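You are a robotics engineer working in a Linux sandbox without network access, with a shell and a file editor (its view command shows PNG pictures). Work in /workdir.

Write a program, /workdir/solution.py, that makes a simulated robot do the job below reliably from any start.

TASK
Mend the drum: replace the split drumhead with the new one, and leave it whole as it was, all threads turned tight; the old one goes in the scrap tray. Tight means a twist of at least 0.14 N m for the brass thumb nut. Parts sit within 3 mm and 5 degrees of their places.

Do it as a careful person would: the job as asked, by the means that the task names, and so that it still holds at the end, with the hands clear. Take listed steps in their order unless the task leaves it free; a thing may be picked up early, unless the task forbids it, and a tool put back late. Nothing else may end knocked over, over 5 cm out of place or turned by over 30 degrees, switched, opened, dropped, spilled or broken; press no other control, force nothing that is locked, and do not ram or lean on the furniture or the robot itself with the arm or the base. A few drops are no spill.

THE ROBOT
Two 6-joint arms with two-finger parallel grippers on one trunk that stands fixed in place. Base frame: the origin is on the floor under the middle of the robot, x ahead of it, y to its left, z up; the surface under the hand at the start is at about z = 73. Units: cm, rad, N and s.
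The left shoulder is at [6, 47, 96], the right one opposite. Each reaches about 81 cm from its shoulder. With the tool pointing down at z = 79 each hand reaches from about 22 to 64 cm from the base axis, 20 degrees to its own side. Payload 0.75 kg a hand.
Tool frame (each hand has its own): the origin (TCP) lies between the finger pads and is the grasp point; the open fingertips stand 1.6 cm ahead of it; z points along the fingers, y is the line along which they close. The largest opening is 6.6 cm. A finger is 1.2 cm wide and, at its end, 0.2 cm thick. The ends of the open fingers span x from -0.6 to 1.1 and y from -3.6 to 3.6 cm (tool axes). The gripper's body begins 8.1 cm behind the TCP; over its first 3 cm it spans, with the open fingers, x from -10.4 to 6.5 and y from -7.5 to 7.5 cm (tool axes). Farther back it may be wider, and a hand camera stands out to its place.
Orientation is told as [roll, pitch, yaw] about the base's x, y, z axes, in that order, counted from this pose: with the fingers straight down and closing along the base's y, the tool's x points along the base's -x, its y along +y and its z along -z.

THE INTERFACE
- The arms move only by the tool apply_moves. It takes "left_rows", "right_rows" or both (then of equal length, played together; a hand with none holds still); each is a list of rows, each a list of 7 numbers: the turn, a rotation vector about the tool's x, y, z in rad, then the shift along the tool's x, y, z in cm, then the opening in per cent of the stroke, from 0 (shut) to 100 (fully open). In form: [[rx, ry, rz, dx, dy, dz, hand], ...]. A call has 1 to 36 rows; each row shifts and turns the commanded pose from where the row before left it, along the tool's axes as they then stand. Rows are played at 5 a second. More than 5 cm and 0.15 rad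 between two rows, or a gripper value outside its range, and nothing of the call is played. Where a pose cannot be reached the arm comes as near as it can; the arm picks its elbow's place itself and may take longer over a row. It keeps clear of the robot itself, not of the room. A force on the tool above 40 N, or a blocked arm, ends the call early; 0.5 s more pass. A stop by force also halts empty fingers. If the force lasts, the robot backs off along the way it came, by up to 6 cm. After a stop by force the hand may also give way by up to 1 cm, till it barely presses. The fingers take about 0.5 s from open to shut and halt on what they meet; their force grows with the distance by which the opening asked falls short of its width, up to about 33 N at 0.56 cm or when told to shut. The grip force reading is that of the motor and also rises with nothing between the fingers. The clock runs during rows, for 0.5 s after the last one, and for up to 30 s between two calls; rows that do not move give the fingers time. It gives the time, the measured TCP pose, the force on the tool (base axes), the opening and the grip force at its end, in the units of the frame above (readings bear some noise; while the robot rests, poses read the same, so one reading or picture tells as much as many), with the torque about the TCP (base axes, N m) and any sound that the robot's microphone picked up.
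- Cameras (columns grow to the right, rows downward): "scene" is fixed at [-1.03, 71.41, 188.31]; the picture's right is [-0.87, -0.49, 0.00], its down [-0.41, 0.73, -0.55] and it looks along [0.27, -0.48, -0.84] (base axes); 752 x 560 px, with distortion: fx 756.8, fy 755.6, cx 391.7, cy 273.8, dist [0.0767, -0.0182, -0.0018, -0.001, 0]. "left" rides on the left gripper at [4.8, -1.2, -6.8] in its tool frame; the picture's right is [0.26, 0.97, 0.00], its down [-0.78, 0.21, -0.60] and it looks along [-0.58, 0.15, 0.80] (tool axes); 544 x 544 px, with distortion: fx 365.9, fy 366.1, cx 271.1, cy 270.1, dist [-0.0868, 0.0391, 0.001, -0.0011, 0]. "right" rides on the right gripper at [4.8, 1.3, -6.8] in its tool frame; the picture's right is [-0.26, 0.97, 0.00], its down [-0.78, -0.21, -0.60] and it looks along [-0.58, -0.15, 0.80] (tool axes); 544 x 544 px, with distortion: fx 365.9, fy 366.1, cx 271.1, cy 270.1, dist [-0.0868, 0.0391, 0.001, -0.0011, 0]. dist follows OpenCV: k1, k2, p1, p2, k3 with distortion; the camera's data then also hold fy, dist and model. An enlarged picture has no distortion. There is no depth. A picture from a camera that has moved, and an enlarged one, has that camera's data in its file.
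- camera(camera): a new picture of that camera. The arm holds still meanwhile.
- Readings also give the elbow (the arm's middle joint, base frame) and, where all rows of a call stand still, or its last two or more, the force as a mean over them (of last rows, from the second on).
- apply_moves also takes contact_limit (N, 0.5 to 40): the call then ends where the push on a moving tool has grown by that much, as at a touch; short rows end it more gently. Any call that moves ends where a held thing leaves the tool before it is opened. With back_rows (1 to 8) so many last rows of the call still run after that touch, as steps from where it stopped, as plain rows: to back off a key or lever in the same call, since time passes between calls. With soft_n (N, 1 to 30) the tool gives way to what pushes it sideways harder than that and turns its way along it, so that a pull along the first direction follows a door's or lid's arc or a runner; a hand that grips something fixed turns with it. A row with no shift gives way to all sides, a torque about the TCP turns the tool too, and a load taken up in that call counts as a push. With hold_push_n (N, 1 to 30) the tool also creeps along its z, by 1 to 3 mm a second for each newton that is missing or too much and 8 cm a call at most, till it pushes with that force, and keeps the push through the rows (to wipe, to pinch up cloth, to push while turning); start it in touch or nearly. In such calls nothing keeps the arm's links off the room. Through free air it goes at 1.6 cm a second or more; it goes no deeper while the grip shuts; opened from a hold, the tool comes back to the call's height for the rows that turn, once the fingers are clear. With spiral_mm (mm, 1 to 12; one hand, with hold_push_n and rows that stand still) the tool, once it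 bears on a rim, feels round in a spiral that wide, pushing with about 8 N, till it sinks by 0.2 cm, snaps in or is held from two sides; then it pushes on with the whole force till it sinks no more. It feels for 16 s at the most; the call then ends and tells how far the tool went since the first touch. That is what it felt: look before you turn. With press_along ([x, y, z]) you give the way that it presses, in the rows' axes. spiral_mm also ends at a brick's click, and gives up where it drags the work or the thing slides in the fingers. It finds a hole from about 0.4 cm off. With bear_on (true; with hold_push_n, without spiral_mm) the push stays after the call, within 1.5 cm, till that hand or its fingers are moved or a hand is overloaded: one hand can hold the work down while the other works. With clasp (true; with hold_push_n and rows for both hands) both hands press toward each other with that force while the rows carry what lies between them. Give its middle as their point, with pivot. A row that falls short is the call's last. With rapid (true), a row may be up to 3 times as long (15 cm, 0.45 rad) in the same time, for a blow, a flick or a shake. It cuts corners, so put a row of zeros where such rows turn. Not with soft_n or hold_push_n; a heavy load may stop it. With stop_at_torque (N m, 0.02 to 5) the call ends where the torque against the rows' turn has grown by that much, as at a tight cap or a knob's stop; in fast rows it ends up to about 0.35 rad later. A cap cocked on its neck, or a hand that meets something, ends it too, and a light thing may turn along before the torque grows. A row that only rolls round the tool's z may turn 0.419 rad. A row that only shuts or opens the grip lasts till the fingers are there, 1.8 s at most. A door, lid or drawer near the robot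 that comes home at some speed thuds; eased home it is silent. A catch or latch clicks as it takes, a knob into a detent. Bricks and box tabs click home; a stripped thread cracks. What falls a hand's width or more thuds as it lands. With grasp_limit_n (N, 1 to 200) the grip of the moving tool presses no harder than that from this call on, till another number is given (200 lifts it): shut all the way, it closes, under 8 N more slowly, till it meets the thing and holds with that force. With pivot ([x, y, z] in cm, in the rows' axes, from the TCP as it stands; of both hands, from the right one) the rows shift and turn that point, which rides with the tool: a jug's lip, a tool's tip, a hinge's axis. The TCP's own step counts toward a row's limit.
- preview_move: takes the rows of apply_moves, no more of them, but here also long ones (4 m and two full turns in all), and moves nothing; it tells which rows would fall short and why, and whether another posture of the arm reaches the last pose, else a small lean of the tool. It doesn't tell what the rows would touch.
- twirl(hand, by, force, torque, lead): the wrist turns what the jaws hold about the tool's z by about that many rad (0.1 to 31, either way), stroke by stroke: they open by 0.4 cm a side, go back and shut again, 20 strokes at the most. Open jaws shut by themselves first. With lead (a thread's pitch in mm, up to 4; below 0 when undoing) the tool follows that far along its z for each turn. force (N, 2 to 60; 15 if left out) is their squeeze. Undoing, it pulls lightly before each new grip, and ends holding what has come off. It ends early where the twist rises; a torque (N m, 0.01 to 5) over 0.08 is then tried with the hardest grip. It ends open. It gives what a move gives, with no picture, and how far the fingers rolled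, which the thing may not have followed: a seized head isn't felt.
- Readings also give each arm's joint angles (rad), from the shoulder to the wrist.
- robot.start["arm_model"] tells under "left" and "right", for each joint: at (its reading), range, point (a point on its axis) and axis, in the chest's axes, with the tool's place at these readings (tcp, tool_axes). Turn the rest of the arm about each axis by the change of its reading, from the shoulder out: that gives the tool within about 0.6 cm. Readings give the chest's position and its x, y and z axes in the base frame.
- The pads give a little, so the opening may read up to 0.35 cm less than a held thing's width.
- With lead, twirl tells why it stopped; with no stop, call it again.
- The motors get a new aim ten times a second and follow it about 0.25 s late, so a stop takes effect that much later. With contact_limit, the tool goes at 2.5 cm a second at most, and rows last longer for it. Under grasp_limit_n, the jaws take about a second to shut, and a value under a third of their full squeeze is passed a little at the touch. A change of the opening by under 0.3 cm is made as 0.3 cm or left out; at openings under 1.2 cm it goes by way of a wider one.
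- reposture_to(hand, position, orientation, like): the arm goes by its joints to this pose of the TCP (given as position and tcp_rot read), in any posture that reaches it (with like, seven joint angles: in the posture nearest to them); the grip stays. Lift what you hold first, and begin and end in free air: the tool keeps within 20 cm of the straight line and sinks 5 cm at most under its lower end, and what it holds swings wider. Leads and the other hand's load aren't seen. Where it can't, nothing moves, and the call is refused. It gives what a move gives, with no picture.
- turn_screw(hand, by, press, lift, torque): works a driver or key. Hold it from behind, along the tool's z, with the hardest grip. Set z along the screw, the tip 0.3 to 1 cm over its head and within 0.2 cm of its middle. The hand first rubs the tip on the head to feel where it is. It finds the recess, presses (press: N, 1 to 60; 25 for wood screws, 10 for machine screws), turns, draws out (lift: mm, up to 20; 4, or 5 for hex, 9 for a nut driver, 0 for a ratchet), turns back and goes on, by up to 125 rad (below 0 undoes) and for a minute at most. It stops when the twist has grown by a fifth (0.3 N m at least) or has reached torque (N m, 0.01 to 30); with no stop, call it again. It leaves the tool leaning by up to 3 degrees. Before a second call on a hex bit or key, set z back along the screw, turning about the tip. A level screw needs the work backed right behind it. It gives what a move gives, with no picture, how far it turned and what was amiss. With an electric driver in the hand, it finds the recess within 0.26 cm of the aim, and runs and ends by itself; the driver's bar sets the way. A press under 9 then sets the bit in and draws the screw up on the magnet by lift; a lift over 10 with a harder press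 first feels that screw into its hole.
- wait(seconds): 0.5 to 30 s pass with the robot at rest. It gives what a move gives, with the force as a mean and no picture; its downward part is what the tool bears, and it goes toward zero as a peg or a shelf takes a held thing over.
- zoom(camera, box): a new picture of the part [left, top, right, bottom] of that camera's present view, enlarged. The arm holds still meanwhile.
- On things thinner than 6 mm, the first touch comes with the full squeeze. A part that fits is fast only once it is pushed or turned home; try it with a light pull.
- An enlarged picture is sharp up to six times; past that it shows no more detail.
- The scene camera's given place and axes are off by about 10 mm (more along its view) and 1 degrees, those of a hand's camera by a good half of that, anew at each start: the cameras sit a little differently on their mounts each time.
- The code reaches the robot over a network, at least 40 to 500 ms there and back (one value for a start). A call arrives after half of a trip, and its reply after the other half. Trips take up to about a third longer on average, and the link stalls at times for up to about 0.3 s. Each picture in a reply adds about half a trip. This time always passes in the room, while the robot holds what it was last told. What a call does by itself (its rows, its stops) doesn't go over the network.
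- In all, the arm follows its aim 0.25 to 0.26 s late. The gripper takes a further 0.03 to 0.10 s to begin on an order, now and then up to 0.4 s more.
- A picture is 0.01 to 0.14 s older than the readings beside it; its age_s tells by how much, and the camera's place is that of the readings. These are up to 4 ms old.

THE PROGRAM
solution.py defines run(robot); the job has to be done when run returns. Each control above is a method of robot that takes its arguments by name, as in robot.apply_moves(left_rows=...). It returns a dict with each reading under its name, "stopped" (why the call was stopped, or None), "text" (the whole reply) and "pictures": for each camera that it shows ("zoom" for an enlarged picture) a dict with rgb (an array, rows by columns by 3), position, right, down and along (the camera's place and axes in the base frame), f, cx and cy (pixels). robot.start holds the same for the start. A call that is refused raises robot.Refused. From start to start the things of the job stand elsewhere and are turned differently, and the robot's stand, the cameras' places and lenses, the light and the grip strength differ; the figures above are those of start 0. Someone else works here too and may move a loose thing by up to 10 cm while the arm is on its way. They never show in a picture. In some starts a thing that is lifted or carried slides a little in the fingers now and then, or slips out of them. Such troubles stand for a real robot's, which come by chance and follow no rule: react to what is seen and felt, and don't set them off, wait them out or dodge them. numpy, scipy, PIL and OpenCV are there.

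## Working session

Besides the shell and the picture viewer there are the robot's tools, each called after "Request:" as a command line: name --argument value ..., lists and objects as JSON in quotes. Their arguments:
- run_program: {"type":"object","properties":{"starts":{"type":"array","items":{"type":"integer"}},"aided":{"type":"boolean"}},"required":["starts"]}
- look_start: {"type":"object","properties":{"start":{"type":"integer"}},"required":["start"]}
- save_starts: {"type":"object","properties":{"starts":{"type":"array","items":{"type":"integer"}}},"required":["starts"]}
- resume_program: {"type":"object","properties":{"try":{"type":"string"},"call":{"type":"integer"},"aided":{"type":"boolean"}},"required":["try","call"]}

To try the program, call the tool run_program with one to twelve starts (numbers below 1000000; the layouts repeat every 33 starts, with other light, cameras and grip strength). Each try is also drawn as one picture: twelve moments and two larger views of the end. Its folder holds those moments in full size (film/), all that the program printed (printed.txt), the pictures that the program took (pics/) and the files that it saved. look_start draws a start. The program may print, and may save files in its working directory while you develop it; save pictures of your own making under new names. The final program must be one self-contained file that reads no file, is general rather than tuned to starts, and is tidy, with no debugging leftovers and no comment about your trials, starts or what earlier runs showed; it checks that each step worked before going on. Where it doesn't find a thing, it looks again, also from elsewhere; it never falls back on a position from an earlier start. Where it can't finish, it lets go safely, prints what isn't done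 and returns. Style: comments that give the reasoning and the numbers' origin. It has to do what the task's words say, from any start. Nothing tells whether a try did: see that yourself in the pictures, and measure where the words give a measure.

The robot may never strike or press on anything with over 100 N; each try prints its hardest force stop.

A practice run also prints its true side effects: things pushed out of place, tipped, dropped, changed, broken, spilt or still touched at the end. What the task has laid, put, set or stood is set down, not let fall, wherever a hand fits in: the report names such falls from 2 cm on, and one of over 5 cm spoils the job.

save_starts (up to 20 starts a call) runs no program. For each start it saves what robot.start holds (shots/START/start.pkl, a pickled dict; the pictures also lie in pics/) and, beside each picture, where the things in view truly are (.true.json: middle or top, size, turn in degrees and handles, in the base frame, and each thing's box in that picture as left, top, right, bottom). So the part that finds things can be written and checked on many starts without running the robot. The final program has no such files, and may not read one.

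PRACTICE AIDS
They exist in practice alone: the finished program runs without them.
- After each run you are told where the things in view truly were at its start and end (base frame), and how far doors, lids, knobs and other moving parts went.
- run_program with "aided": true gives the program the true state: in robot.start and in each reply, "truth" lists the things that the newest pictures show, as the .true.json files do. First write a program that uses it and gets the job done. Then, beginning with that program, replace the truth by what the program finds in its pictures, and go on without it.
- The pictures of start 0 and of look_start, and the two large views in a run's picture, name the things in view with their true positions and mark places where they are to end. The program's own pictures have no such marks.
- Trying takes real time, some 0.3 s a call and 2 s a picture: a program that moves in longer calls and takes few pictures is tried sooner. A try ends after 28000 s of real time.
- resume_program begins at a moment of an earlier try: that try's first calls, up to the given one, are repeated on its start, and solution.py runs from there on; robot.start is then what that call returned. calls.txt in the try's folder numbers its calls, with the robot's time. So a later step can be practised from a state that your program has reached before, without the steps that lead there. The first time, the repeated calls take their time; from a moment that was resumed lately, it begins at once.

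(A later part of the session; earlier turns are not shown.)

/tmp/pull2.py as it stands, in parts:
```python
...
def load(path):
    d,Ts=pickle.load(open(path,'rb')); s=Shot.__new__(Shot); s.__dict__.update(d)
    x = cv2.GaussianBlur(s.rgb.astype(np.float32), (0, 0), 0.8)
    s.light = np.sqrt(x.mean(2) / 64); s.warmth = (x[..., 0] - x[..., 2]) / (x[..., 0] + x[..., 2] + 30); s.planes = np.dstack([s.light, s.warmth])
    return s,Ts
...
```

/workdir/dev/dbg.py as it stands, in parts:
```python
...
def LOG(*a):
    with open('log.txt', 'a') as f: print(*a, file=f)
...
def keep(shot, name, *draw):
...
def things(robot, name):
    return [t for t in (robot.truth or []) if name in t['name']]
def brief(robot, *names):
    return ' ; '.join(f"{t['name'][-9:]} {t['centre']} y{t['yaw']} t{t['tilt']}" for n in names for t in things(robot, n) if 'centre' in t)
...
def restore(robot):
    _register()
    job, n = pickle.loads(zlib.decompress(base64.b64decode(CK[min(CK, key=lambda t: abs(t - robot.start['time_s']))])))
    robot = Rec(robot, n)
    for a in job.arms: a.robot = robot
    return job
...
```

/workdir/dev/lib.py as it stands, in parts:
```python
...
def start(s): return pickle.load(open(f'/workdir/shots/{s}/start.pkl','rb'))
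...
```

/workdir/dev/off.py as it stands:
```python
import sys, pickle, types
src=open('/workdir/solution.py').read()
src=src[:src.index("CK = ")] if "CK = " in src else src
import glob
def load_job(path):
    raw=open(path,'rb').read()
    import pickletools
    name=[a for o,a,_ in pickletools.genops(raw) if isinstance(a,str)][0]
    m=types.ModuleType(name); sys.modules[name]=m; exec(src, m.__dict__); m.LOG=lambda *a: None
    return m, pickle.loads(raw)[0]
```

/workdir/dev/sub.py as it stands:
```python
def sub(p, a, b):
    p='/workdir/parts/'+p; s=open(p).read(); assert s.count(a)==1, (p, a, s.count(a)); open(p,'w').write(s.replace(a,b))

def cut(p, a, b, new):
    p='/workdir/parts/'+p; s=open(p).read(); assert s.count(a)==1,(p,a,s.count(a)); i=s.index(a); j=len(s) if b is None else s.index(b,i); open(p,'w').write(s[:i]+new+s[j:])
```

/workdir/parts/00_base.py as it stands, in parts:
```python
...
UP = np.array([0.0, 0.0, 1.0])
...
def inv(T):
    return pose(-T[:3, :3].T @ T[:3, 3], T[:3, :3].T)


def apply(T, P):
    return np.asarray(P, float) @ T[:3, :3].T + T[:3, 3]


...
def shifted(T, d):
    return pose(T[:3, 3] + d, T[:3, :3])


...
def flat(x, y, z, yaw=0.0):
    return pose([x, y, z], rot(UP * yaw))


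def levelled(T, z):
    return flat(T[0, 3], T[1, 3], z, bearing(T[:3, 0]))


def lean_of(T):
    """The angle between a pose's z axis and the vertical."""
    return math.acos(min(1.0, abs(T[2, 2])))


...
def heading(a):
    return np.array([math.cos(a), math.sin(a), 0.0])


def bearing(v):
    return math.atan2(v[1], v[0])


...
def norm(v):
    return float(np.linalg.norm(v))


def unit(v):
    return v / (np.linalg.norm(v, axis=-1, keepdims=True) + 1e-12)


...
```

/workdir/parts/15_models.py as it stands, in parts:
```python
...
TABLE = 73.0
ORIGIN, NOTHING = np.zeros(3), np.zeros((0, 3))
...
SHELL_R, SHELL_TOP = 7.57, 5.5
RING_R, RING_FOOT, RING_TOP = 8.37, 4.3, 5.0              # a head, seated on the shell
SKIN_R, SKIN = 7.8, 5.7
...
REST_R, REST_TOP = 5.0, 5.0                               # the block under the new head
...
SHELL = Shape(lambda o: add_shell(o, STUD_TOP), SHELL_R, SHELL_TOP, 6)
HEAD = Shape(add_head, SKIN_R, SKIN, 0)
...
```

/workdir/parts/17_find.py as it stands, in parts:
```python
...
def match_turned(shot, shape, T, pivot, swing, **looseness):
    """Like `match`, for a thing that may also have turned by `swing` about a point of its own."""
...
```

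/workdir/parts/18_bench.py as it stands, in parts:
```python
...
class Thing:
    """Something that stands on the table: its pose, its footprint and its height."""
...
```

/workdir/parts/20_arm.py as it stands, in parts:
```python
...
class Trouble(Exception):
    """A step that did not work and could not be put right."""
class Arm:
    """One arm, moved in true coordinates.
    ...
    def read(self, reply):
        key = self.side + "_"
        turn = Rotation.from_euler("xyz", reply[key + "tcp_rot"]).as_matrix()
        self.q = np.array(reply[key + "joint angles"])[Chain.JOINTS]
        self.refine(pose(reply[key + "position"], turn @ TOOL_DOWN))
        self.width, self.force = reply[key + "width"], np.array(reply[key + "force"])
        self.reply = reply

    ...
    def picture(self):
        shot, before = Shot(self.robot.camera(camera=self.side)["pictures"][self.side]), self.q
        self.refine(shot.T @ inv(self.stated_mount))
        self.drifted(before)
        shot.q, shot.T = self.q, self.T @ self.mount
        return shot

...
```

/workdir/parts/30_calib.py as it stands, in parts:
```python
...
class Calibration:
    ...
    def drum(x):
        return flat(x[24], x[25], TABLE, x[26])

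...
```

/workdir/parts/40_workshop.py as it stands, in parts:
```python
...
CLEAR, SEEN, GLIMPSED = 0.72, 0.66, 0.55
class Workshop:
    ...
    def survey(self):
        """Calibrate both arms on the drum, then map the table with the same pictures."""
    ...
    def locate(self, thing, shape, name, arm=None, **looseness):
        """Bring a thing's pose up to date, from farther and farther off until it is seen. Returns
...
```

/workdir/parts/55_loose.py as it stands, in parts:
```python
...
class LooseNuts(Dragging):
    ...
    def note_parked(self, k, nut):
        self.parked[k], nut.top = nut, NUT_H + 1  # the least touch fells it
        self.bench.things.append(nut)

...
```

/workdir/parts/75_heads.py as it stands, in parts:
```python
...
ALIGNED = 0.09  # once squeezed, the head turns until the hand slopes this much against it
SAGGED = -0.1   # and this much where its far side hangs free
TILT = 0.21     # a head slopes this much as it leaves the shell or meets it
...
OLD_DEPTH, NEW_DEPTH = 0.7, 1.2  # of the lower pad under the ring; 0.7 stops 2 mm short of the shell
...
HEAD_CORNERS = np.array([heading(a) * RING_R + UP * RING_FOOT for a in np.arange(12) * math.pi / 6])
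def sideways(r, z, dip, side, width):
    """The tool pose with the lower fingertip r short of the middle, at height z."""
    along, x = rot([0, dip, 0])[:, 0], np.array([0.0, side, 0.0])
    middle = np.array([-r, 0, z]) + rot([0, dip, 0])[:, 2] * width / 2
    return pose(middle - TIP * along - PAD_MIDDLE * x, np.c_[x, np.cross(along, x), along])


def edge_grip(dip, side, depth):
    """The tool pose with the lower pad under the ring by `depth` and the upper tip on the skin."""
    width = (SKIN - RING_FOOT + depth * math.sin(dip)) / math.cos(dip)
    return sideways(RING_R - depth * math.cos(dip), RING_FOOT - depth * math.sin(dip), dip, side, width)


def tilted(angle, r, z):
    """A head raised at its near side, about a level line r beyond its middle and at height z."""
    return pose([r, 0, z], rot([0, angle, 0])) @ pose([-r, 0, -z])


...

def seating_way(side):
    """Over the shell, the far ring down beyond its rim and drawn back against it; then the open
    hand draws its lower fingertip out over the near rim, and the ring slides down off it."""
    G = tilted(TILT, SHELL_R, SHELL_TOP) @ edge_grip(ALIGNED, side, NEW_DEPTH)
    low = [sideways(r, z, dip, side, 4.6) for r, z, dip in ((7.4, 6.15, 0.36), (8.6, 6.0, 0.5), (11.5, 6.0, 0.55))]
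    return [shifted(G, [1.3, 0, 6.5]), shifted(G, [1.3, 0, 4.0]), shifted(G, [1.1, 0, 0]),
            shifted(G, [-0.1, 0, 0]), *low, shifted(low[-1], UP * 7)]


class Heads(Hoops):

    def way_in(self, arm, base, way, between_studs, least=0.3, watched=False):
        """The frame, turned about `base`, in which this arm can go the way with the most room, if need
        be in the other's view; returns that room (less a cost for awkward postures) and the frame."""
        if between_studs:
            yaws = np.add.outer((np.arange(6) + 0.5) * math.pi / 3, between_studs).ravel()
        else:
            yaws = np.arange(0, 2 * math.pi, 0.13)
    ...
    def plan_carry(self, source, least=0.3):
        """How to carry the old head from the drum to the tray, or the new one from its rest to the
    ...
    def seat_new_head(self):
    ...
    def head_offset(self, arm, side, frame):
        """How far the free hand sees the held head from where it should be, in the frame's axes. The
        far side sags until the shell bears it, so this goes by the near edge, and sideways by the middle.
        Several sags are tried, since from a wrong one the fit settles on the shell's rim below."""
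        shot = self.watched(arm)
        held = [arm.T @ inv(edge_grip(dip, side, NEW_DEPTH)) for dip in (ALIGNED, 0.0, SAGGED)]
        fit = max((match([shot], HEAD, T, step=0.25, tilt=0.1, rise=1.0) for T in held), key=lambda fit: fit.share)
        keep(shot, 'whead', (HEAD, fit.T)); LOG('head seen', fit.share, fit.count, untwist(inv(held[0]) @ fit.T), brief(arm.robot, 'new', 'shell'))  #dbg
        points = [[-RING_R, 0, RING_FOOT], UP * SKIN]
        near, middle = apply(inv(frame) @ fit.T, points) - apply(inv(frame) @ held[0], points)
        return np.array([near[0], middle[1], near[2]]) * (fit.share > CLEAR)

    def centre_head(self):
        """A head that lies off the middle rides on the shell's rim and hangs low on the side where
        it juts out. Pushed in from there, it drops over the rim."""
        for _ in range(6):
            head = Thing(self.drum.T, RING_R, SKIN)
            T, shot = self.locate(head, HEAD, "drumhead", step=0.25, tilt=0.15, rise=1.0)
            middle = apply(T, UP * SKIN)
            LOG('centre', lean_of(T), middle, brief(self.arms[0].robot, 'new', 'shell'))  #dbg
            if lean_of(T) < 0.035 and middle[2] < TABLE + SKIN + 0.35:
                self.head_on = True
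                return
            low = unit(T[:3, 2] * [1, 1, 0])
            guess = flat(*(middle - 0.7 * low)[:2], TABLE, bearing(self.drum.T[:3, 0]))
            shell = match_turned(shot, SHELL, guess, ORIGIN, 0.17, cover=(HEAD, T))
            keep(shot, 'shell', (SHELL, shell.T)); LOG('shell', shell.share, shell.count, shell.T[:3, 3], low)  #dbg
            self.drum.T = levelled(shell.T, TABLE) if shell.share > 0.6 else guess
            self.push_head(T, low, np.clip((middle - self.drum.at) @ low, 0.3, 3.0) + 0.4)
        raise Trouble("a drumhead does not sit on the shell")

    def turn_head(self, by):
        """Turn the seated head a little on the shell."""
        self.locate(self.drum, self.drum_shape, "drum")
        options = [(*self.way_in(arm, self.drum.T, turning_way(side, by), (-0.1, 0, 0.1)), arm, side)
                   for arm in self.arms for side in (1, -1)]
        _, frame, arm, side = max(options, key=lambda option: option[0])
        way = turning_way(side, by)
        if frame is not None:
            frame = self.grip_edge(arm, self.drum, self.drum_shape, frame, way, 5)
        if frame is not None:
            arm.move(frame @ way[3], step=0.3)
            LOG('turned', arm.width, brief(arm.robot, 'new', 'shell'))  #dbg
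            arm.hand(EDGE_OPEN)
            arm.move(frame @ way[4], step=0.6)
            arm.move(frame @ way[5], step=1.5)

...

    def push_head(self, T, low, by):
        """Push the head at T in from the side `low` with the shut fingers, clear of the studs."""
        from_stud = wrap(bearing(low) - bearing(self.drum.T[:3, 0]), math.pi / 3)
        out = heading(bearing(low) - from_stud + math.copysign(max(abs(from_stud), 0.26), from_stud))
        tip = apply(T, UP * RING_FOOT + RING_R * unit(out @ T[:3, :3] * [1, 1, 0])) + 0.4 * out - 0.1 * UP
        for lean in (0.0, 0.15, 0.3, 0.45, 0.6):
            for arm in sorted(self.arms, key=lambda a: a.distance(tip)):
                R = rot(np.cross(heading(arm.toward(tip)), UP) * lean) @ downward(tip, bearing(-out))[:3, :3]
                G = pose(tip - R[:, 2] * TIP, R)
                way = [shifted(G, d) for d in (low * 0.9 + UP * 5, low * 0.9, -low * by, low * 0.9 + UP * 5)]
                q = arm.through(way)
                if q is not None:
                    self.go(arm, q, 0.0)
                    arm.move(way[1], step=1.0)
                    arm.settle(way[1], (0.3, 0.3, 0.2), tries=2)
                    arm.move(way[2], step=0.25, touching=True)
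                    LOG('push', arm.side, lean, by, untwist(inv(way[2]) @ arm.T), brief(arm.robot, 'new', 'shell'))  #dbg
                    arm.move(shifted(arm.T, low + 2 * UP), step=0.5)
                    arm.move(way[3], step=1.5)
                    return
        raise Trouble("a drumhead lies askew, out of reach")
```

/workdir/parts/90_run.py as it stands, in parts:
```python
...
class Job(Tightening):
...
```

```bash
cd /workdir; cat dev/dbg.py | sed -n '1,22p;39,100p'; cat dev/build.py; sed -n 545,575p runs/069_start101/calls.txt | tr '\n' ';'; sed -n '/^def search_edges/,/^def /p;/^def fit_edges/,/^def /p' parts/10_vision.py
```

```text
import pickle, sys, time, os
np.set_printoptions(precision=3, suppress=True, linewidth=190)
class Rec:
    """Development wrapper: counts calls, keeps a log."""
    def __init__(s, robot, n=0):
        s._r, s.n, s.start, s.Refused = robot, n, robot.start, robot.Refused
        s.t = 0; s.truth = robot.start.get('truth')
    def __getattr__(s, name):
        f = getattr(s._r, name)
        def g(**k):
            r = f(**k); s.n += 1; s.t = r.get('time_s', s.t); s.truth = r.get('truth', s.truth)
            extra = [l for l in r['text'].split('\n') if not l.startswith(('time_s', 'left_', 'right_', 'chest', 'taken', 'stops so far')) and 'joints allow' not in l and 'times; it' not in l]
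            if r['stopped'] or extra: LOG('   call', s.n, name, '|', r['stopped'], '|', ' / '.join(extra))
            return r
        return g
    def __getstate__(s): return {}
    def __setstate__(s, d): pass
def LOG(*a):
    with open('log.txt', 'a') as f: print(*a, file=f)
NP = [0]
import types, base64, zlib
def _register():
    m = types.ModuleType(__name__); m.__dict__.update(globals()); sys.modules[__name__] = m
def near_truth(robot, name, T):
    t = [t for t in things(robot, name) if 'centre' in t]
    t = min(t, key=lambda t: norm(np.array(t['centre'][:2]) - T[:2, 3])) if t else None
    return t and f"{t['centre']} y{t['yaw']} t{t['tilt']}"
def checkpoint(job, note=''):
    _register(); robot = job.arms[0].robot
    replies = [a.reply for a in job.arms]
    for a in job.arms: a.reply = {k: v for k, v in a.reply.items() if k not in ('pictures', 'truth')}
    pickle.dump((job, robot.n), open(f'ck{robot.n:04d}.pkl', 'wb'))
    LOG('== checkpoint', robot.n, 't', robot.t, note)
def restore(robot):
    _register()
    job, n = pickle.loads(zlib.decompress(base64.b64decode(CK[min(CK, key=lambda t: abs(t - robot.start['time_s']))])))
    robot = Rec(robot, n)
    for a in job.arms: a.robot = robot
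    return job
def TRIM(side, *a):
    with open('trim.txt', 'a') as f: print(side, *np.round(np.concatenate(a) * 1000, 2), file=f)
def rel_yaw(arm):
    robot = arm.robot
    if not robot.truth: return ''
    robot.camera(camera=arm.side)
    t = [t for t in things(robot, 'nut') if 'centre' in t]; s = things(robot, 'shell')
    if not t or not s: return ''
    t = min(t, key=lambda t: norm(np.array(t['centre'][:2]) - arm.T[:2, 3]))
    return f"rel {wrap(t['yaw'] - s[0]['yaw'], 360)} shell {s[0]['yaw']}"
import sys,glob,base64,zlib,re
# usage: build.py [dev files...] [checkpoint.pkl]
src=''.join(open(f).read() for f in sorted(glob.glob('/workdir/parts/*.py')))
def ck_time(c):
    n=int(re.search(r'ck(\d+)',c)[1]); log=open(c.rsplit('/',1)[0]+'/log.txt').read()
    return float(re.search(r'== checkpoint %d t ([\d.]+)'%n,log)[1])
args=sys.argv[1:]
if args:
    ck=[a for a in args if a.endswith('.pkl')]
    src+=open('/workdir/dev/dbg.py').read()
    src+='\nCK = %r\n'%({ck_time(c): base64.b64encode(zlib.compress(open(c,'rb').read())) for c in ck} if ck else None)
    src+=''.join(open(a).read() for a in args if a.endswith('.py'))
else:
    src=''.join(l for l in src.splitlines(True) if not l.rstrip().endswith('#dbg'))
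compile(src,'solution.py','exec')
open('/workdir/solution.py','w').write(src)
545 1016.9 s apply_moves;546 1018.5 s apply_moves;547 1020.5 s apply_moves;548 1026.1 s apply_moves;549 1028.1 s apply_moves;550 1029.5 s apply_moves;551 1030.7 s apply_moves;552 1032.5 s apply_moves;553 1034.3 s apply_moves;554 1036.1 s apply_moves;555 1037.9 s apply_moves;556 1045.9 s apply_moves;557 1047.5 s apply_moves;558 1047.7 s camera;559 1050.0 s apply_moves;560 1051.6 s apply_moves;561 1051.9 s camera;562 1054.2 s apply_moves;563 1054.6 s camera;564 1062.6 s apply_moves;565 1064.4 s apply_moves;566 1064.6 s camera;567 1067.0 s apply_moves;568 1068.0 s apply_moves;569 1069.6 s apply_moves;570 1072.4 s apply_moves;571 1074.5 s apply_moves;572 1076.3 s apply_moves;573 1080.3 s apply_moves;574 1080.5 s camera;575 1086.0 s apply_moves;def fit_edges(shots, outline_of, T, spread, reaches=(12, 6, 4), prior=None, cover=None):
    """Move the pose T until the thing's outline lies on the edges in the shots.

    `spread` is the prior's standard deviation for each part of the twist. Each point is drawn
    softly toward all edges near it, over a shrinking range, so a wrong neighbour seldom wins.
    """
    prior = T if prior is None else prior
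    stiffness = np.diag(1 / np.array(spread, float) ** 2)
    for reach in reaches:
        parts = []
        for shot in shots:
            uv, normal, kind, J = edge_samples(shot, outline_of, T, cover)
            if len(uv):
                parts.append((edge_strength(shot, uv, normal, kind, reach + 2), kind, J))
        if sum(len(p[1]) for p in parts) < 8:
            return Fit(T)
        s, kind, J = (np.concatenate(x) for x in zip(*parts))
        left, mid, right = s[:, :-2], s[:, 1:-1], s[:, 2:]
        peak = (mid >= left) & (mid > right) & (mid > 0.21)
        place = np.arange(-reach - 1, reach + 2) + peak * 0.5 * (left - right) / np.minimum(
            left - 2 * mid + right, -1e-9)
        trust = np.where(kind == ANY, 1.0, 2.0)
        strength = peak * mid * trust[:, None]
        x0, x = untwist(inv(prior) @ T), np.zeros(6)
        for sigma in np.geomspace(reach / 2, max(reach / 8, 0.8), 8):
            gap = place - (J @ x)[:, None]
            w = strength * np.exp(-0.5 * (gap / sigma) ** 2)
            total = w.sum(1)
            pull = (w * gap).sum(1) / (total + 1e-9)
            # Neighbouring points err alike, so each counts as if it were three sigma uncertain.
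            weight = trust * total / (total + 0.15) / (3 * sigma) ** 2
            H = (J.T * weight) @ J
            x += np.linalg.solve(H + stiffness, J.T @ (weight * pull) - stiffness @ (x0 + x))
        T = T @ twist(x)
    return Fit(T, float((total > 0.15).mean()), len(total), H)


def search_edges(shots, outline_of, T, twists, blur=2.0, cover=None):
def search_edges(shots, outline_of, T, twists, blur=2.0, cover=None):
    """Of many small twists of T, the one that puts most of the outline on edges."""
    score = np.zeros(len(twists))
    for shot in shots:
        uv, normal, kind, J = edge_samples(shot, outline_of, T, cover)
        if not len(uv):
            continue
        moves = np.round(twists @ J.T).astype(np.int32)
        reach = int(min(np.abs(moves).max() + 1, 120))
        s = edge_strength(shot, uv, normal, kind, reach).astype(np.float32)
        s = cv2.GaussianBlur(s * s, (0, 0), sigmaX=blur, sigmaY=0.01)
        s = (s - s.mean(1, keepdims=True)) * np.where(kind == ANY, 1, 2)[:, None]
        score += s[np.arange(len(uv)), np.clip(moves + reach, 0, 2 * reach)].sum(1)
    return T @ twist(twists[score.argmax()])


def lattice(*ranges):
```

```bash
cd /workdir; cat > /tmp/e4.py <<'EOF'
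exec(open('/workdir/dev/sub.py').read())
cut('75_heads.py', 'def seating_way(side):', 'class Heads(', '''def seating_way(side):
    """Over the shell, the far ring down beyond its rim and drawn back against it; then the open
    hand draws its lower fingertip out over the near rim, and the ring slides down off it. The hand
    comes in flatter, so that even a head that hangs steeply in the fingers reaches over the far rim."""
    above, G = (tilted(TILT, SHELL_R, SHELL_TOP) @ tilted(-flatter, -RING_R, RING_FOOT)
                @ edge_grip(ALIGNED, side, NEW_DEPTH) for flatter in (0.14, 0))
    low = [sideways(r, z, dip, side, 4.6) for r, z, dip in ((7.4, 6.15, 0.36), (8.6, 6.0, 0.5), (11.5, 6.0, 0.55))]
    return [shifted(above, [1.3, 0, 6.5]), shifted(above, [1.3, 0, 4.0]), shifted(G, [1.1, 0, 0]),
            shifted(G, [-0.1, 0, 0]), *low, shifted(low[-1], UP * 7)]


''')
sub('75_heads.py', 'for dip in (ALIGNED, 0.0, SAGGED)]', 'for dip in (ALIGNED, 0, SAGGED, 2 * SAGGED)]')
cut('75_heads.py', '    def centre_head(self):', '    def turn_head(', '''    def centre_head(self):
        """A head that lies off the middle rides on the shell's rim and hangs low on the side where
        it juts out, unless a stud bears it there. Pushed in from that side, it drops over the rim."""
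        for _ in range(6):
            head = Thing(self.drum.T, RING_R, SKIN)
            T, shot = self.locate(head, HEAD, "drumhead", step=0.25, tilt=0.15, rise=1.0)
            middle = apply(T, UP * SKIN)
            LOG('centre', lean_of(T), middle, brief(self.arms[0].robot, 'new', 'shell'))  #dbg
            if lean_of(T) < 0.035 and middle[2] < TABLE + SKIN + 0.35:
                self.head_on = True
                return
            low = unit(T[:3, 2] * [1, 1, 0])
            under = [flat(*(middle - d)[:2], TABLE, bearing(self.drum.T[:3, 0]))
                     for d in (0.7 * low, *(2 * heading(k * math.pi / 3) for k in range(6)))]
            shell = max((match_turned(shot, SHELL, guess, ORIGIN, 0.17, cover=(HEAD, T)) for guess in under),
                        key=lambda fit: fit.share)
            keep(shot, 'shell', (SHELL, shell.T)); LOG('shell', shell.share, shell.count, shell.T[:3, 3], low)  #dbg
            self.drum.T = levelled(shell.T, TABLE) if shell.share > SEEN else under[0]
            off = (middle - self.drum.at) * [1, 1, 0]
            side = unit(off) if norm(off) > 1.2 else low  # a small offset tells its way less surely than the tilt
            self.push_head(T, side, np.clip(off @ side, 0.3, 3.0) + 0.4)
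        raise Trouble("a drumhead does not sit on the shell")

''')
s=open('/workdir/parts/75_heads.py').read()
i=s.index('    def push_head(')
import re
s=s[:i]+re.sub(r'\blow\b','side',s[i:]).replace('from the side `side` with','from that side with')
open('/workdir/parts/75_heads.py','w').write(s)
EOF
python3 /tmp/e4.py; tail -24 parts/75_heads.py; python3 dev/build.py dev/none.py
cat > dev/rebuild.py <<'EOF'
# rebuild a calibrated Job from the pictures of a production run: rebuild(run, start) -> m, job
exec(open('/workdir/dev/off.py').read())
import json, cv2, numpy as np
def rebuild(run, start):
    m,_=load_job('/workdir/runs/067_start92/ck0517.pkl'); m.keep=lambda *a:None; m.TRIM=lambda *a:None
    pics={s:[p for p in sorted(glob.glob(f'/workdir/runs/{run}/pics/*_{s}.png'),key=lambda p:int(p.split('/')[-1].split('_')[0])) if not p.split('/')[-1].startswith('000')] for s in ('left','right')}
    class Fake:
        def camera(s,camera):
            p=pics[camera].pop(0); d=json.load(open(p[:-3]+'json')); d['rgb']=cv2.imread(p)[:,:,::-1].copy(); return {'pictures':{camera:d}}
    robot=Fake(); robot.start=pickle.load(open(f'/workdir/shots/{start}/start.pkl','rb')); robot.n=0; robot.t=0
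    follow=m.Arm.follow
    def fake(self,way,**k): self.q=way[-1]
    m.Arm.follow=fake; m.LOG=print
    job=m.Job(robot); job.survey(); m.Arm.follow=follow
    for a in job.arms: a.robot=None; a.reply={}
    return m,job
EOF
ls runs/069_start101/pics | grep png | head -30 | tr '\n' ' '
cat > /tmp/rb.py <<'EOF'
exec(open('/workdir/dev/rebuild.py').read())
m,job=rebuild('069_start101',101)
job.nuts={}; job.hoop_on=job.head_on=False; job.drum.top=m.STUD_TOP
job.drum.T=m.flat(37.6,-17.5,73,0.36)
job.hoop=m.Thing(m.flat(53.3,-59.8,73-m.RING_TOP,np.radians(171+30)),m.EAR_END,m.HOOP_TOP-m.RING_TOP); job.bench.things.append(job.hoop)
for k,p in enumerate([(32.6,-70.7),(32.3,-60.7),(37.1,-57.7),(39.1,-63.4),(38.6,-69.6),(34.5,-65.7)]): job.note_parked(k,m.Thing(m.flat(*p,73),m.NUT_R,m.NUT_H))
print(job.plan_carry(job.new_head)[1:])
pickle.dump((job,572),open('/workdir/runs/069_start101/ck0572.pkl','wb'))
open('/workdir/runs/069_start101/log.txt','w').write('== checkpoint 572 t 1076.3\n')
EOF
python3 /tmp/rb.py 2>&1 | cut -c1-150 | tail -30
```

```text
            self.centre_head()
        raise Trouble("the hoop does not go down on the head")

    def push_head(self, T, side, by):
        """Push the head at T in from that side with the shut fingers, clear of the studs."""
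        from_stud = wrap(bearing(side) - bearing(self.drum.T[:3, 0]), math.pi / 3)
        out = heading(bearing(side) - from_stud + math.copysign(max(abs(from_stud), 0.26), from_stud))
        tip = apply(T, UP * RING_FOOT + RING_R * unit(out @ T[:3, :3] * [1, 1, 0])) + 0.4 * out - 0.1 * UP
        for lean in (0.0, 0.15, 0.3, 0.45, 0.6):
            for arm in sorted(self.arms, key=lambda a: a.distance(tip)):
                R = rot(np.cross(heading(arm.toward(tip)), UP) * lean) @ downward(tip, bearing(-out))[:3, :3]
                G = pose(tip - R[:, 2] * TIP, R)
                way = [shifted(G, d) for d in (side * 0.9 + UP * 5, side * 0.9, -side * by, side * 0.9 + UP * 5)]
                q = arm.through(way)
                if q is not None:
                    self.go(arm, q, 0.0)
                    arm.move(way[1], step=1.0)
                    arm.settle(way[1], (0.3, 0.3, 0.2), tries=2)
                    arm.move(way[2], step=0.25, touching=True)
                    LOG('push', arm.side, lean, by, untwist(inv(way[2]) @ arm.T), brief(arm.robot, 'new', 'shell'))  #dbg
                    arm.move(shifted(arm.T, side + 2 * UP), step=0.5)
                    arm.move(way[3], step=1.5)
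                    return
        raise Trouble("a drumhead lies askew, out of reach")
000_left.png 000_right.png 000_scene.png 005_left.png 008_left.png 010_left.png 013_left.png 015_right.png 018_right.png 020_right.png 023_right.png 026_left.png 028_left.png 031_left.png 033_left.png 036_left.png 038_left.png 042_right.png 045_right.png 048_right.png 050_right.png 053_right.png 055_right.png 060_right.png 064_right.png 070_right.png 075_right.png 083_right.png 091_right.png 097_right.png cal left 0 0.92 499 [-1.727 -1.227 -0.413 -0.039  0.043  0.022]
cal left 1 0.92 485 [-0.101  0.139 -0.025  0.001  0.004  0.006]
cal left 2 0.93 441 [-0.014  0.034 -0.006 -0.003  0.002  0.005]
cal left 3 0.88 974 [-0.076  0.044  0.05   0.     0.002 -0.   ]
cal left 4 0.86 1111 [-0.031  0.003  0.024  0.001  0.002 -0.001]
cal left 5 0.88 1017 [-0.014  0.013 -0.064 -0.004  0.001  0.001]
cal right 0 0.94 515 [ 0.176  0.077  0.047  0.012  0.005 -0.056]
cal right 1 0.93 453 [-0.194  0.076  0.03   0.002 -0.    -0.002]
cal right 2 0.94 493 [ 0.105  0.034 -0.024  0.001  0.004  0.001]
cal right 3 0.91 1272 [-0.17   0.102 -0.044  0.     0.007  0.002]
cal right 4 0.91 511 [-0.046  0.035  0.001  0.006  0.003  0.003]
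cal right 5 0.93 521 [ 0.004  0.019  0.072  0.004 -0.001 -0.001]
cal [  0.018   0.009  -0.011  -0.044  -0.016  -0.038  -0.217  -0.058   0.439  -0.001   0.007  -0.012  -0.01   -0.      0.002   0.      0.007  -0.073  
   0.001  46.356 -15.372  -0.461] 56.70572977535308
bench [ 46.356 -15.372] [ 36.748 -44.901] [42.086 24.379] 22.0 -80.5 60.5
(-1, array([[ -0.119,  -0.993,   0.   ,  36.748],
       [  0.993,  -0.119,   0.   , -44.901],
       [  0.   ,   0.   ,   1.   ,  72.5  ],
       [  0.   ,   0.   ,   0.   ,   1.   ]]), array([[ -0.444,  -0.896,   0.   ,  37.6  ],
       [  0.896,  -0.444,   0.   , -17.5  ],
       [  0.   ,   0.   ,   1.   ,  73.   ],
       [  0.   ,   0.   ,   0.   ,   1.   ]]))
```

```bash
cd /workdir; cat > dev/r101.py <<'EOF'


def run(robot):
    start = robot.start
    job = restore(robot); robot = job.arms[0].robot
    for a in job.arms:
        a.read(start); a.lead = a.SAG.copy()
    arm = job.arms[1]; arm.opening = 0
    _, side, A, B = job.plan_carry(job.new_head)
    LOG('side', side, arm.T[:3, 0] @ A[:3, 1], arm.T[:3, 2], A[:3, 0], arm.width)
    arm.picture(); LOG(brief(robot, 'new', 'shell'))
    job.new_head.half = REST_R
    arm.load = apply(inv(edge_grip(SAGGED, side, NEW_DEPTH)), HEAD_CORNERS)
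    job.take_new_head = lambda: (arm, side, B)
    VARIANT
    try:
        job.seat_new_head()
    except Trouble as t:
        print('TROUBLE', t)
    LOG('END', brief(robot, 'new', 'shell'))
EOF
sed 's/VARIANT/pass/' dev/r101.py > /tmp/rv.py; python3 dev/build.py /tmp/rv.py runs/069_start101/ck0572.pkl
```

```text
(no output)
```

Request:
resume_program --try "069_start101" --call 572 --aided true

```text
start 101: the program crashed; ended at 1104 s after 16 calls; force stops 0; side effects: none; picture: runs/071_start101/film.png
truly, at the start (base frame, cm): blue drum shell middle [46.2, -15.1, 76.2], turned -116.0 degrees; drum hoop middle [46.2, -15.1, 79.0], turned -116.0 degrees; new drumhead middle [37.1, -44.5, 77.5], turned -104.0 degrees; brass thumb nut middle [47.0, -25.4, 79.5], turned -116.0 degrees; brass thumb nut middle [55.6, -19.6, 79.5], turned -116.0 degrees; brass thumb nut middle [54.8, -9.2, 79.5], turned -116.0 degrees; brass thumb nut middle [45.4, -4.7, 79.5], turned -116.0 degrees; brass thumb nut middle [36.8, -10.5, 79.5], turned -116.0 degrees; brass thumb nut middle [37.6, -20.9, 79.5], turned -116.0 degrees; split drumhead middle [46.2, -15.1, 78.0], turned -116.0 degrees; drum scrap top [41.3, 24.8, 73.4], turned -88.0 degrees; scrap tray middle [41.3, 24.8, 74.4], turned -88.0 degrees; drum leaflet middle [76.5, -10.3, 86.3], turned -96.0 degrees
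truly, at the end (base frame, cm): blue drum shell middle [37.2, -16.5, 76.2], turned -132.0 degrees; drum hoop middle [53.3, -59.8, 73.9], turned 171.0 degrees; new drumhead middle [38.4, -18.8, 79.6], turned -84.0 degrees; brass thumb nut middle [37.1, -57.7, 74.2], turned 150.0 degrees; brass thumb nut middle [39.1, -63.4, 74.2], turned 144.0 degrees; brass thumb nut middle [38.6, -69.6, 74.2], turned 104.0 degrees; split drumhead middle [41.5, 24.0, 74.1], turned -132.0 degrees; drum scrap top [41.3, 24.8, 73.4], turned -88.0 degrees; round wooden rest middle [37.1, -44.5, 75.5], turned -104.0 degrees; drum leaflet middle [76.5, -10.3, 86.3], turned -96.0 degrees; scrap tray middle [41.3, 24.8, 74.4], turned -88.0 degrees
Traceback (most recent call last):
  File "solution.py", line 2869, in run
    job.seat_new_head()
    ~~~~~~~~~~~~~~~~~^^
  File "solution.py", line 2404, in seat_new_head
    checkpoint(self, 'head laid')  #dbg
    ~~~~~~~~~~^^^^^^^^^^^^^^^^^^^
  File "solution.py", line 2833, in checkpoint
    pickle.dump((job, robot.n), open(f'ck{robot.n:04d}.pkl', 'wb'))
    ~~~~~~~~~~~^^^^^^^^^^^^^^^^^^^^^^^^^^^^^^^^^^^^^^^^^^^^^^^^^^^^
AttributeError: Can't get local object 'run.<locals>.<lambda>'
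```

```bash
cd /workdir; cut -c1-250 runs/071_start101/log.txt; ls runs/071_start101 runs/071_start101/pics | tr '\n' ' '; python3 -c "
import cv2,glob,numpy as np
fs=glob.glob('runs/071_start101/*whead.jpg')+sorted(glob.glob('runs/071_start101/pics/*.png'))[-4:]
ims=[cv2.resize(cv2.imread(f),(544,544)) for f in fs]; print(fs)
cv2.imwrite('/tmp/a.png',np.vstack([np.hstack(ims[:2]),np.hstack([ims[2],ims[4]])]))"
```

```text
side -1 -0.9999809760911882 [-0.112  0.948 -0.296] [-0.119  0.993  0.   ] 1.2
 drumhead [36.9, -43.9, 82.6] y-105.0 t19 ; rum shell [38.0, -18.1, 76.2] y-131.0 t0
go left [29.915 -8.398 94.016] rise 0 1 8.8
drum in 0.9 [ 0.249 -1.07  -0.144 -0.    -0.001 -0.037]
go right [ 41.094 -25.069  87.816] rise 3 3 2.9
[1] head seen 0.7083333333333334 144 [-3.919  0.674 -2.736  0.015  0.433 -0.005]  drumhead [38.7, -19.2, 81.5] y-88.0 t33 ; rum shell [37.7, -17.1, 76.2] y-131.0 t0
   settled 2 [-0.15  -0.517 -0.887  0.288  0.841  0.193]
runs/071_start101: calls.txt ck0588.pkl film film.png k001_whead.jpg k001_whead.pkl log.txt pics printed.txt solution.py trim.txt  runs/071_start101/pics: 628_right.json 628_right.png 630_left.json 630_left.png 633_left.json 633_left.png 634_right.json 634_right.png ['runs/071_start101/k001_whead.jpg', 'runs/071_start101/pics/628_right.png', 'runs/071_start101/pics/630_left.png', 'runs/071_start101/pics/633_left.png', 'runs/071_start101/pics/634_right.png']
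```

View /tmp/a.png

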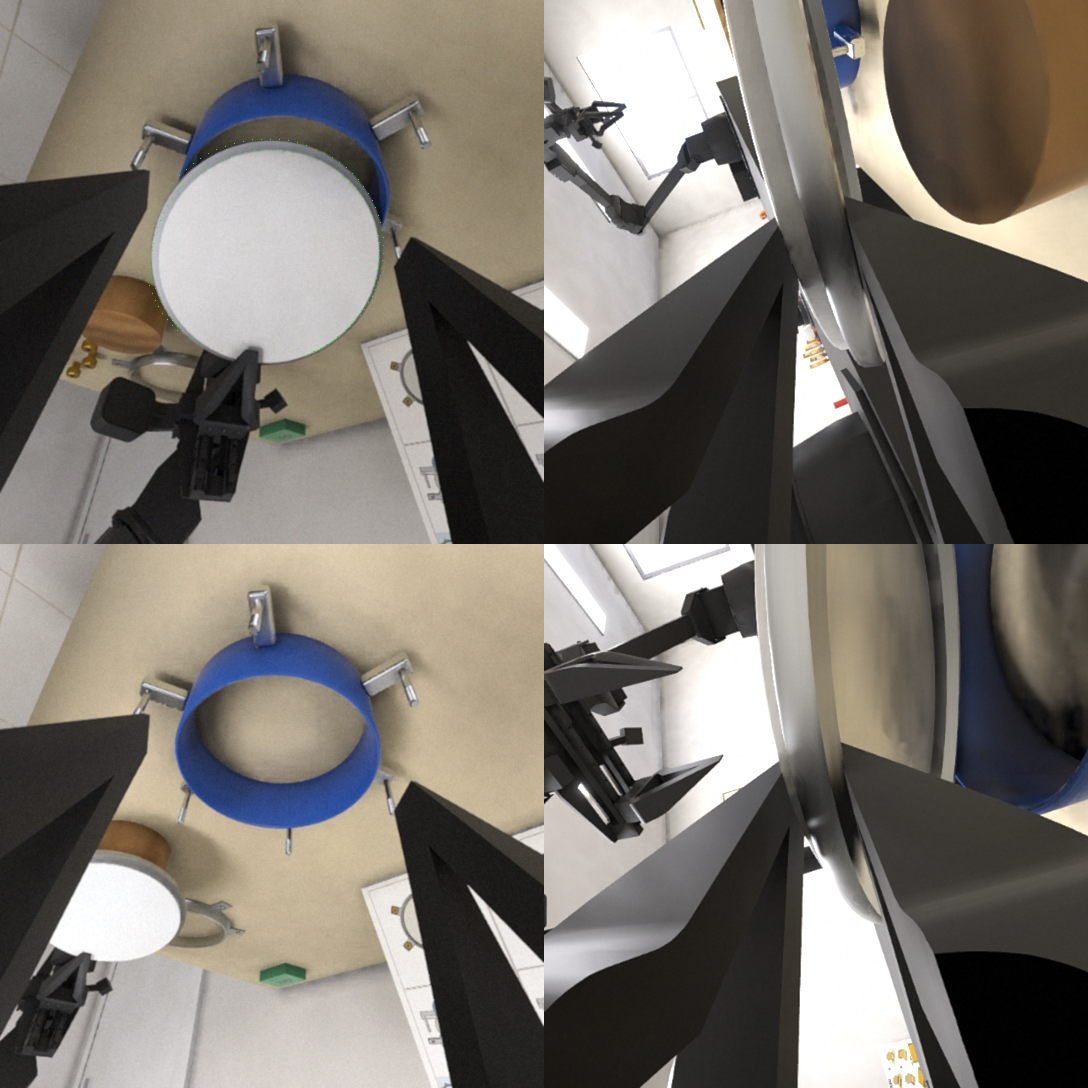

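```bash
cd /workdir; cat > dev/r101.py <<'EOF'


def run(robot):
    global checkpoint
    checkpoint = lambda *a: None
    start = robot.start
    job = restore(robot); robot = job.arms[0].robot
    for a in job.arms:
        a.read(start); a.lead = a.SAG.copy()
    arm = job.arms[1]; arm.opening = 0
    _, side, A, B = job.plan_carry(job.new_head)
    arm.picture(); LOG(brief(robot, 'new', 'shell'))
    job.new_head.half = REST_R
    arm.load = apply(inv(edge_grip(SAGGED, side, NEW_DEPTH)), HEAD_CORNERS)
    job.take_new_head = lambda: (arm, side, B)
    VARIANT
    try:
        job.seat_new_head()
    except Trouble as t:
        print('TROUBLE', t)
    LOG('END', brief(robot, 'new', 'shell'))
EOF
python3 - <<'EOF'
s=open('/workdir/dev/r101.py').read().replace('VARIANT','''follow = arm.follow
    def pieces(way, **k):
        if len(way) < 12 or not len(arm.load) or arm.T[1, 3] > -30: return follow(way, **k)
        for i in range(0, len(way), 3):
            follow(way[i:i+3], **k); arm.picture(); LOG('  piece', arm.T[:3, 3], arm.width, round(math.asin(-arm.T[2, 2]), 2), brief(robot, 'new', 'shell'))
    arm.follow = pieces''')
open('/tmp/rv.py','w').write(s)
EOF
python3 dev/build.py /tmp/rv.py runs/069_start101/ck0572.pkl
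```

```text
(no output)
```

Request:
resume_program --try "069_start101" --call 572 --aided true

```text
start 101: the program ran to its end; ended at 1123 s after 30 calls; force stops 0; side effects: none; picture: runs/072_start101/film.png
truly, at the start (base frame, cm): blue drum shell middle [46.2, -15.1, 76.2], turned -116.0 degrees; drum hoop middle [46.2, -15.1, 79.0], turned -116.0 degrees; new drumhead middle [37.1, -44.5, 77.5], turned -104.0 degrees; brass thumb nut middle [47.0, -25.4, 79.5], turned -116.0 degrees; brass thumb nut middle [55.6, -19.6, 79.5], turned -116.0 degrees; brass thumb nut middle [54.8, -9.2, 79.5], turned -116.0 degrees; brass thumb nut middle [45.4, -4.7, 79.5], turned -116.0 degrees; brass thumb nut middle [36.8, -10.5, 79.5], turned -116.0 degrees; brass thumb nut middle [37.6, -20.9, 79.5], turned -116.0 degrees; split drumhead middle [46.2, -15.1, 78.0], turned -116.0 degrees; drum scrap top [41.3, 24.8, 73.4], turned -88.0 degrees; scrap tray middle [41.3, 24.8, 74.4], turned -88.0 degrees; drum leaflet middle [76.5, -10.3, 86.3], turned -96.0 degrees
truly, at the end (base frame, cm): blue drum shell middle [38.1, -18.3, 76.2], turned -131.0 degrees; drum hoop middle [53.3, -59.8, 73.9], turned 171.0 degrees; new drumhead middle [38.1, -18.1, 78.0], turned -84.0 degrees; brass thumb nut middle [32.6, -70.7, 74.2], turned 129.0 degrees; brass thumb nut middle [32.3, -60.7, 74.2], turned 145.0 degrees; brass thumb nut middle [37.1, -57.7, 74.2], turned 150.0 degrees; brass thumb nut middle [39.1, -63.4, 74.2], turned 144.0 degrees; brass thumb nut middle [38.6, -69.6, 74.2], turned 104.0 degrees; brass thumb nut middle [34.5, -65.7, 74.2], turned 137.0 degrees; split drumhead middle [41.5, 24.0, 74.1], turned -132.0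 degrees; drum scrap top [41.3, 24.8, 73.4], turned -88.0 degrees; round wooden rest middle [37.1, -44.5, 75.5], turned -104.0 degrees; scrap tray middle [41.3, 24.8, 74.4], turned -88.0 degrees
```

```bash
cd /workdir; cut -c1-200 runs/072_start101/log.txt; grep -h -B1 "head seen" runs/06[57]_start*/log.txt | grep "^go" | cut -c1-80
```

```text
 drumhead [36.9, -43.9, 82.6] y-105.0 t19 ; rum shell [38.0, -18.1, 76.2] y-131.0 t0
go left [29.915 -8.398 94.016] rise 0 1 8.8
drum in 0.92 [ 0.217 -1.085 -0.145  0.    -0.    -0.037]
go right [ 41.07  -25.095  87.815] rise 3 3 2.9
  piece [ 38.56  -49.856  88.706] 1.2 0.3  drumhead [37.8, -42.0, 86.0] y-104.0 t20 ; rum shell [38.0, -18.1, 76.2] y-131.0 t0
  piece [ 40.584 -44.238  89.209] 1.2 0.27  drumhead [39.2, -36.4, 86.8] y-99.0 t18 ; rum shell [38.0, -18.1, 76.2] y-131.0 t0
  piece [ 42.234 -38.198  89.474] 1.2 0.24  drumhead [40.2, -30.4, 87.2] y-95.0 t16 ; rum shell [38.0, -18.1, 76.2] y-131.0 t0
  piece [ 42.104 -31.572  90.037] 1.2 0.21  drumhead [39.4, -24.0, 88.0] y-89.0 t14 ; rum shell [38.0, -18.1, 76.2] y-131.0 t0
  piece [ 41.342 -25.019  90.929] 1.2 0.16  drumhead [37.9, -17.7, 89.2] y-85.0 t12 ; rum shell [38.0, -18.1, 76.2] y-131.0 t0
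  piece [ 41.346 -25.024  87.84 ] 1.2 0.16  drumhead [37.9, -17.7, 86.1] y-84.0 t12 ; rum shell [38.0, -18.1, 76.2] y-131.0 t0
[1] head seen 0.9583333333333334 120 [-1.441  0.291 -0.984  0.021  0.135 -0.   ]  drumhead [37.9, -17.7, 83.5] y-85.0 t12 ; rum shell [38.0, -18.1, 76.2] y-131.0 t0
   settled 1 [ 0.587 -0.545  0.191 -0.311 -0.196  0.113]
go left [ 24.  42. 108.] rise 0 1 8.3
go right [ 30.129 -21.353  96.513] rise 0 1 5.8
[2] locate drumhead 0.89 180 [ 0.266 -1.036 -0.036 -0.002 -0.001 -0.   ]
centre 0.001806155392184331 [ 38.208 -18.368  78.664]  drumhead [38.1, -18.1, 78.0] y-84.0 t0 ; rum shell [38.1, -18.3, 76.2] y-131.0 t0
END  drumhead [38.1, -18.1, 78.0] y-84.0 t0 ; rum shell [38.1, -18.3, 76.2] y-131.0 t0
go right [43.799 -1.984 87.817] rise 3 3 1.1
go right [ 43.897 -26.458  87.928] rise 16 4 1.2
go right [45.561 -2.246 87.817] rise 6 3 1.1
go right [45.454 -9.891 87.819] rise 6 3 1.1
go right [ 34.468 -21.178  87.876] rise 3 3 1.1
go right [45.71  -7.737 87.877] rise 6 3 1.1
go right [40.47  -5.157 87.793] rise 6 3 1.0
go right [ 38.31  -14.447  87.929] rise 3 3 1.2
go right [ 40.099 -10.694  87.837] rise 3 3 1.1
go right [46.629 -1.71  87.798] rise 6 3 1.0
go right [ 38.89  -10.198  87.78 ] rise 6 3 1.0
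go right [ 35.124 -21.893  87.845] rise 3 3 1.1
go right [45.189 -8.387 87.869] rise 6 3 1.1
go right [43.528 -6.078 87.768] rise 6 3 1.0
go right [40.76  -9.238 87.819] rise 6 3 1.1
go right [ 32.249 -23.489  87.842] rise 3 3 1.1
go right [ 45.922 -10.752  87.85 ] rise 6 3 1.1
go right [42.689 -9.94  87.801] rise 3 3 1.0
go right [ 36.241 -28.115  87.783] rise 6 3 1.0
go right [ 42.584 -13.743  87.843] rise 6 3 1.1
go right [ 45.754 -13.123  87.869] rise 6 3 1.1
go right [44.441 -9.648 87.833] rise 6 3 1.1
```

```bash
cd /workdir; python3 - <<'EOF'
s=open('/workdir/dev/r101.py').read().replace('VARIANT','''ho = job.head_offset
    def logged(*a):
        LOG('width', arm.width); return ho(*a)
    job.head_offset = logged
    go = job.go
    def go2(a, *x, **k):
        go(a, *x, **k)
        if a is arm and len(arm.load): keep(arm.picture(), 'own'); keep(job.arms[0].picture(), 'other'); LOG('arrived', arm.width, brief(robot, 'new', 'shell'))
    job.go = go2''')
open('/tmp/rv.py','w').write(s)
EOF
python3 dev/build.py /tmp/rv.py runs/069_start101/ck0572.pkl
```

```text
(no output)
```

Request:
resume_program --try "069_start101" --call 572 --aided true

```text
start 101: the program ran to its end; ended at 1118 s after 21 calls; force stops 0; side effects: none; picture: runs/073_start101/film.png
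truly, at the start (base frame, cm): blue drum shell middle [46.2, -15.1, 76.2], turned -116.0 degrees; drum hoop middle [46.2, -15.1, 79.0], turned -116.0 degrees; new drumhead middle [37.1, -44.5, 77.5], turned -104.0 degrees; brass thumb nut middle [47.0, -25.4, 79.5], turned -116.0 degrees; brass thumb nut middle [55.6, -19.6, 79.5], turned -116.0 degrees; brass thumb nut middle [54.8, -9.2, 79.5], turned -116.0 degrees; brass thumb nut middle [45.4, -4.7, 79.5], turned -116.0 degrees; brass thumb nut middle [36.8, -10.5, 79.5], turned -116.0 degrees; brass thumb nut middle [37.6, -20.9, 79.5], turned -116.0 degrees; split drumhead middle [46.2, -15.1, 78.0], turned -116.0 degrees; drum scrap top [41.3, 24.8, 73.4], turned -88.0 degrees; scrap tray middle [41.3, 24.8, 74.4], turned -88.0 degrees; drum leaflet middle [76.5, -10.3, 86.3], turned -96.0 degrees
truly, at the end (base frame, cm): blue drum shell middle [38.1, -18.3, 76.2], turned -131.0 degrees; drum hoop middle [53.3, -59.8, 73.9], turned 171.0 degrees; new drumhead middle [38.1, -18.2, 78.0], turned -83.0 degrees; brass thumb nut middle [32.6, -70.7, 74.2], turned 129.0 degrees; brass thumb nut middle [32.3, -60.7, 74.2], turned 145.0 degrees; brass thumb nut middle [37.1, -57.7, 74.2], turned 150.0 degrees; brass thumb nut middle [39.1, -63.4, 74.2], turned 144.0 degrees; brass thumb nut middle [38.6, -69.6, 74.2], turned 104.0 degrees; brass thumb nut middle [34.5, -65.7, 74.2], turned 137.0 degrees; split drumhead middle [41.5, 24.0, 74.1], turned -132.0 degrees; drum scrap top [41.3, 24.8, 73.4], turned -88.0 degrees; round wooden rest middle [37.1, -44.5, 75.5], turned -104.0 degrees; scrap tray middle [41.3, 24.8, 74.4], turned -88.0 degrees
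```

```bash
cd /workdir; cut -c1-200 runs/073_start101/log.txt; tail -22 runs/073_start101/calls.txt | tr '\n' ';'; tail -17 runs/071_start101/calls.txt | tr '\n' ';'
```

```text
 drumhead [36.9, -43.9, 82.6] y-105.0 t19 ; rum shell [38.0, -18.1, 76.2] y-131.0 t0
go left [29.915 -8.398 94.016] rise 0 1 8.8
drum in 0.91 [ 0.237 -1.093 -0.157  0.    -0.001 -0.038]
go right [ 41.091 -25.095  87.803] rise 3 3 2.9
[1] [2] arrived 1.2  drumhead [37.5, -17.6, 86.3] y-85.0 t13 ; rum shell [38.0, -18.1, 76.2] y-131.0 t0
width 1.2
[3] head seen 0.9504132231404959 121 [-1.464  0.32  -0.98   0.022  0.137 -0.003]  drumhead [37.8, -17.7, 83.6] y-84.0 t12 ; rum shell [38.0, -18.1, 76.2] y-131.0 t0
   settled 1 [ 0.484  0.196  0.7   -0.41  -0.2    0.114]
go left [ 24.  42. 108.] rise 0 1 8.3
go right [ 30.129 -21.353  96.513] rise 0 1 5.9
[4] locate drumhead 0.88 180 [ 0.236 -1.098 -0.055 -0.    -0.001 -0.   ]
centre 0.0012305787459864286 [ 38.201 -18.445  78.645]  drumhead [38.1, -18.2, 78.0] y-83.0 t0 ; rum shell [38.1, -18.3, 76.2] y-131.0 t0
END  drumhead [38.1, -18.2, 78.0] y-83.0 t0 ; rum shell [38.1, -18.3, 76.2] y-131.0 t0
572 1076.3 s apply_moves;573 1076.8 s camera;574 1080.9 s apply_moves;575 1081.2 s camera;576 1085.5 s apply_moves;577 1085.7 s camera;578 1086.1 s camera;579 1087.8 s apply_moves;580 1088.1 s camera;581 1088.5 s camera;582 1089.7 s apply_moves;583 1093.3 s apply_moves;584 1095.6 s apply_moves;585 1096.8 s apply_moves;586 1098.1 s apply_moves;587 1099.7 s apply_moves;588 1102.3 s apply_moves;589 1104.1 s apply_moves;590 1108.1 s apply_moves;591 1116.1 s apply_moves;592 1117.6 s apply_moves;593 1117.9 s camera;572 1076.3 s apply_moves;573 1076.9 s camera;574 1080.9 s apply_moves;575 1081.2 s camera;576 1086.0 s apply_moves;577 1087.6 s apply_moves;578 1087.9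 s camera;579 1088.3 s camera;580 1089.6 s apply_moves;581 1090.6 s apply_moves;582 1094.0 s apply_moves;583 1095.5 s apply_moves;584 1096.5 s apply_moves;585 1097.9 s apply_moves;586 1099.6 s apply_moves;587 1102.4 s apply_moves;588 1104.2 s apply_moves;
```

```bash
cd /workdir; sed 's/VARIANT/pass/' dev/r101.py > /tmp/rv.py; python3 dev/build.py /tmp/rv.py runs/069_start101/ck0572.pkl
```

```text
(no output)
```

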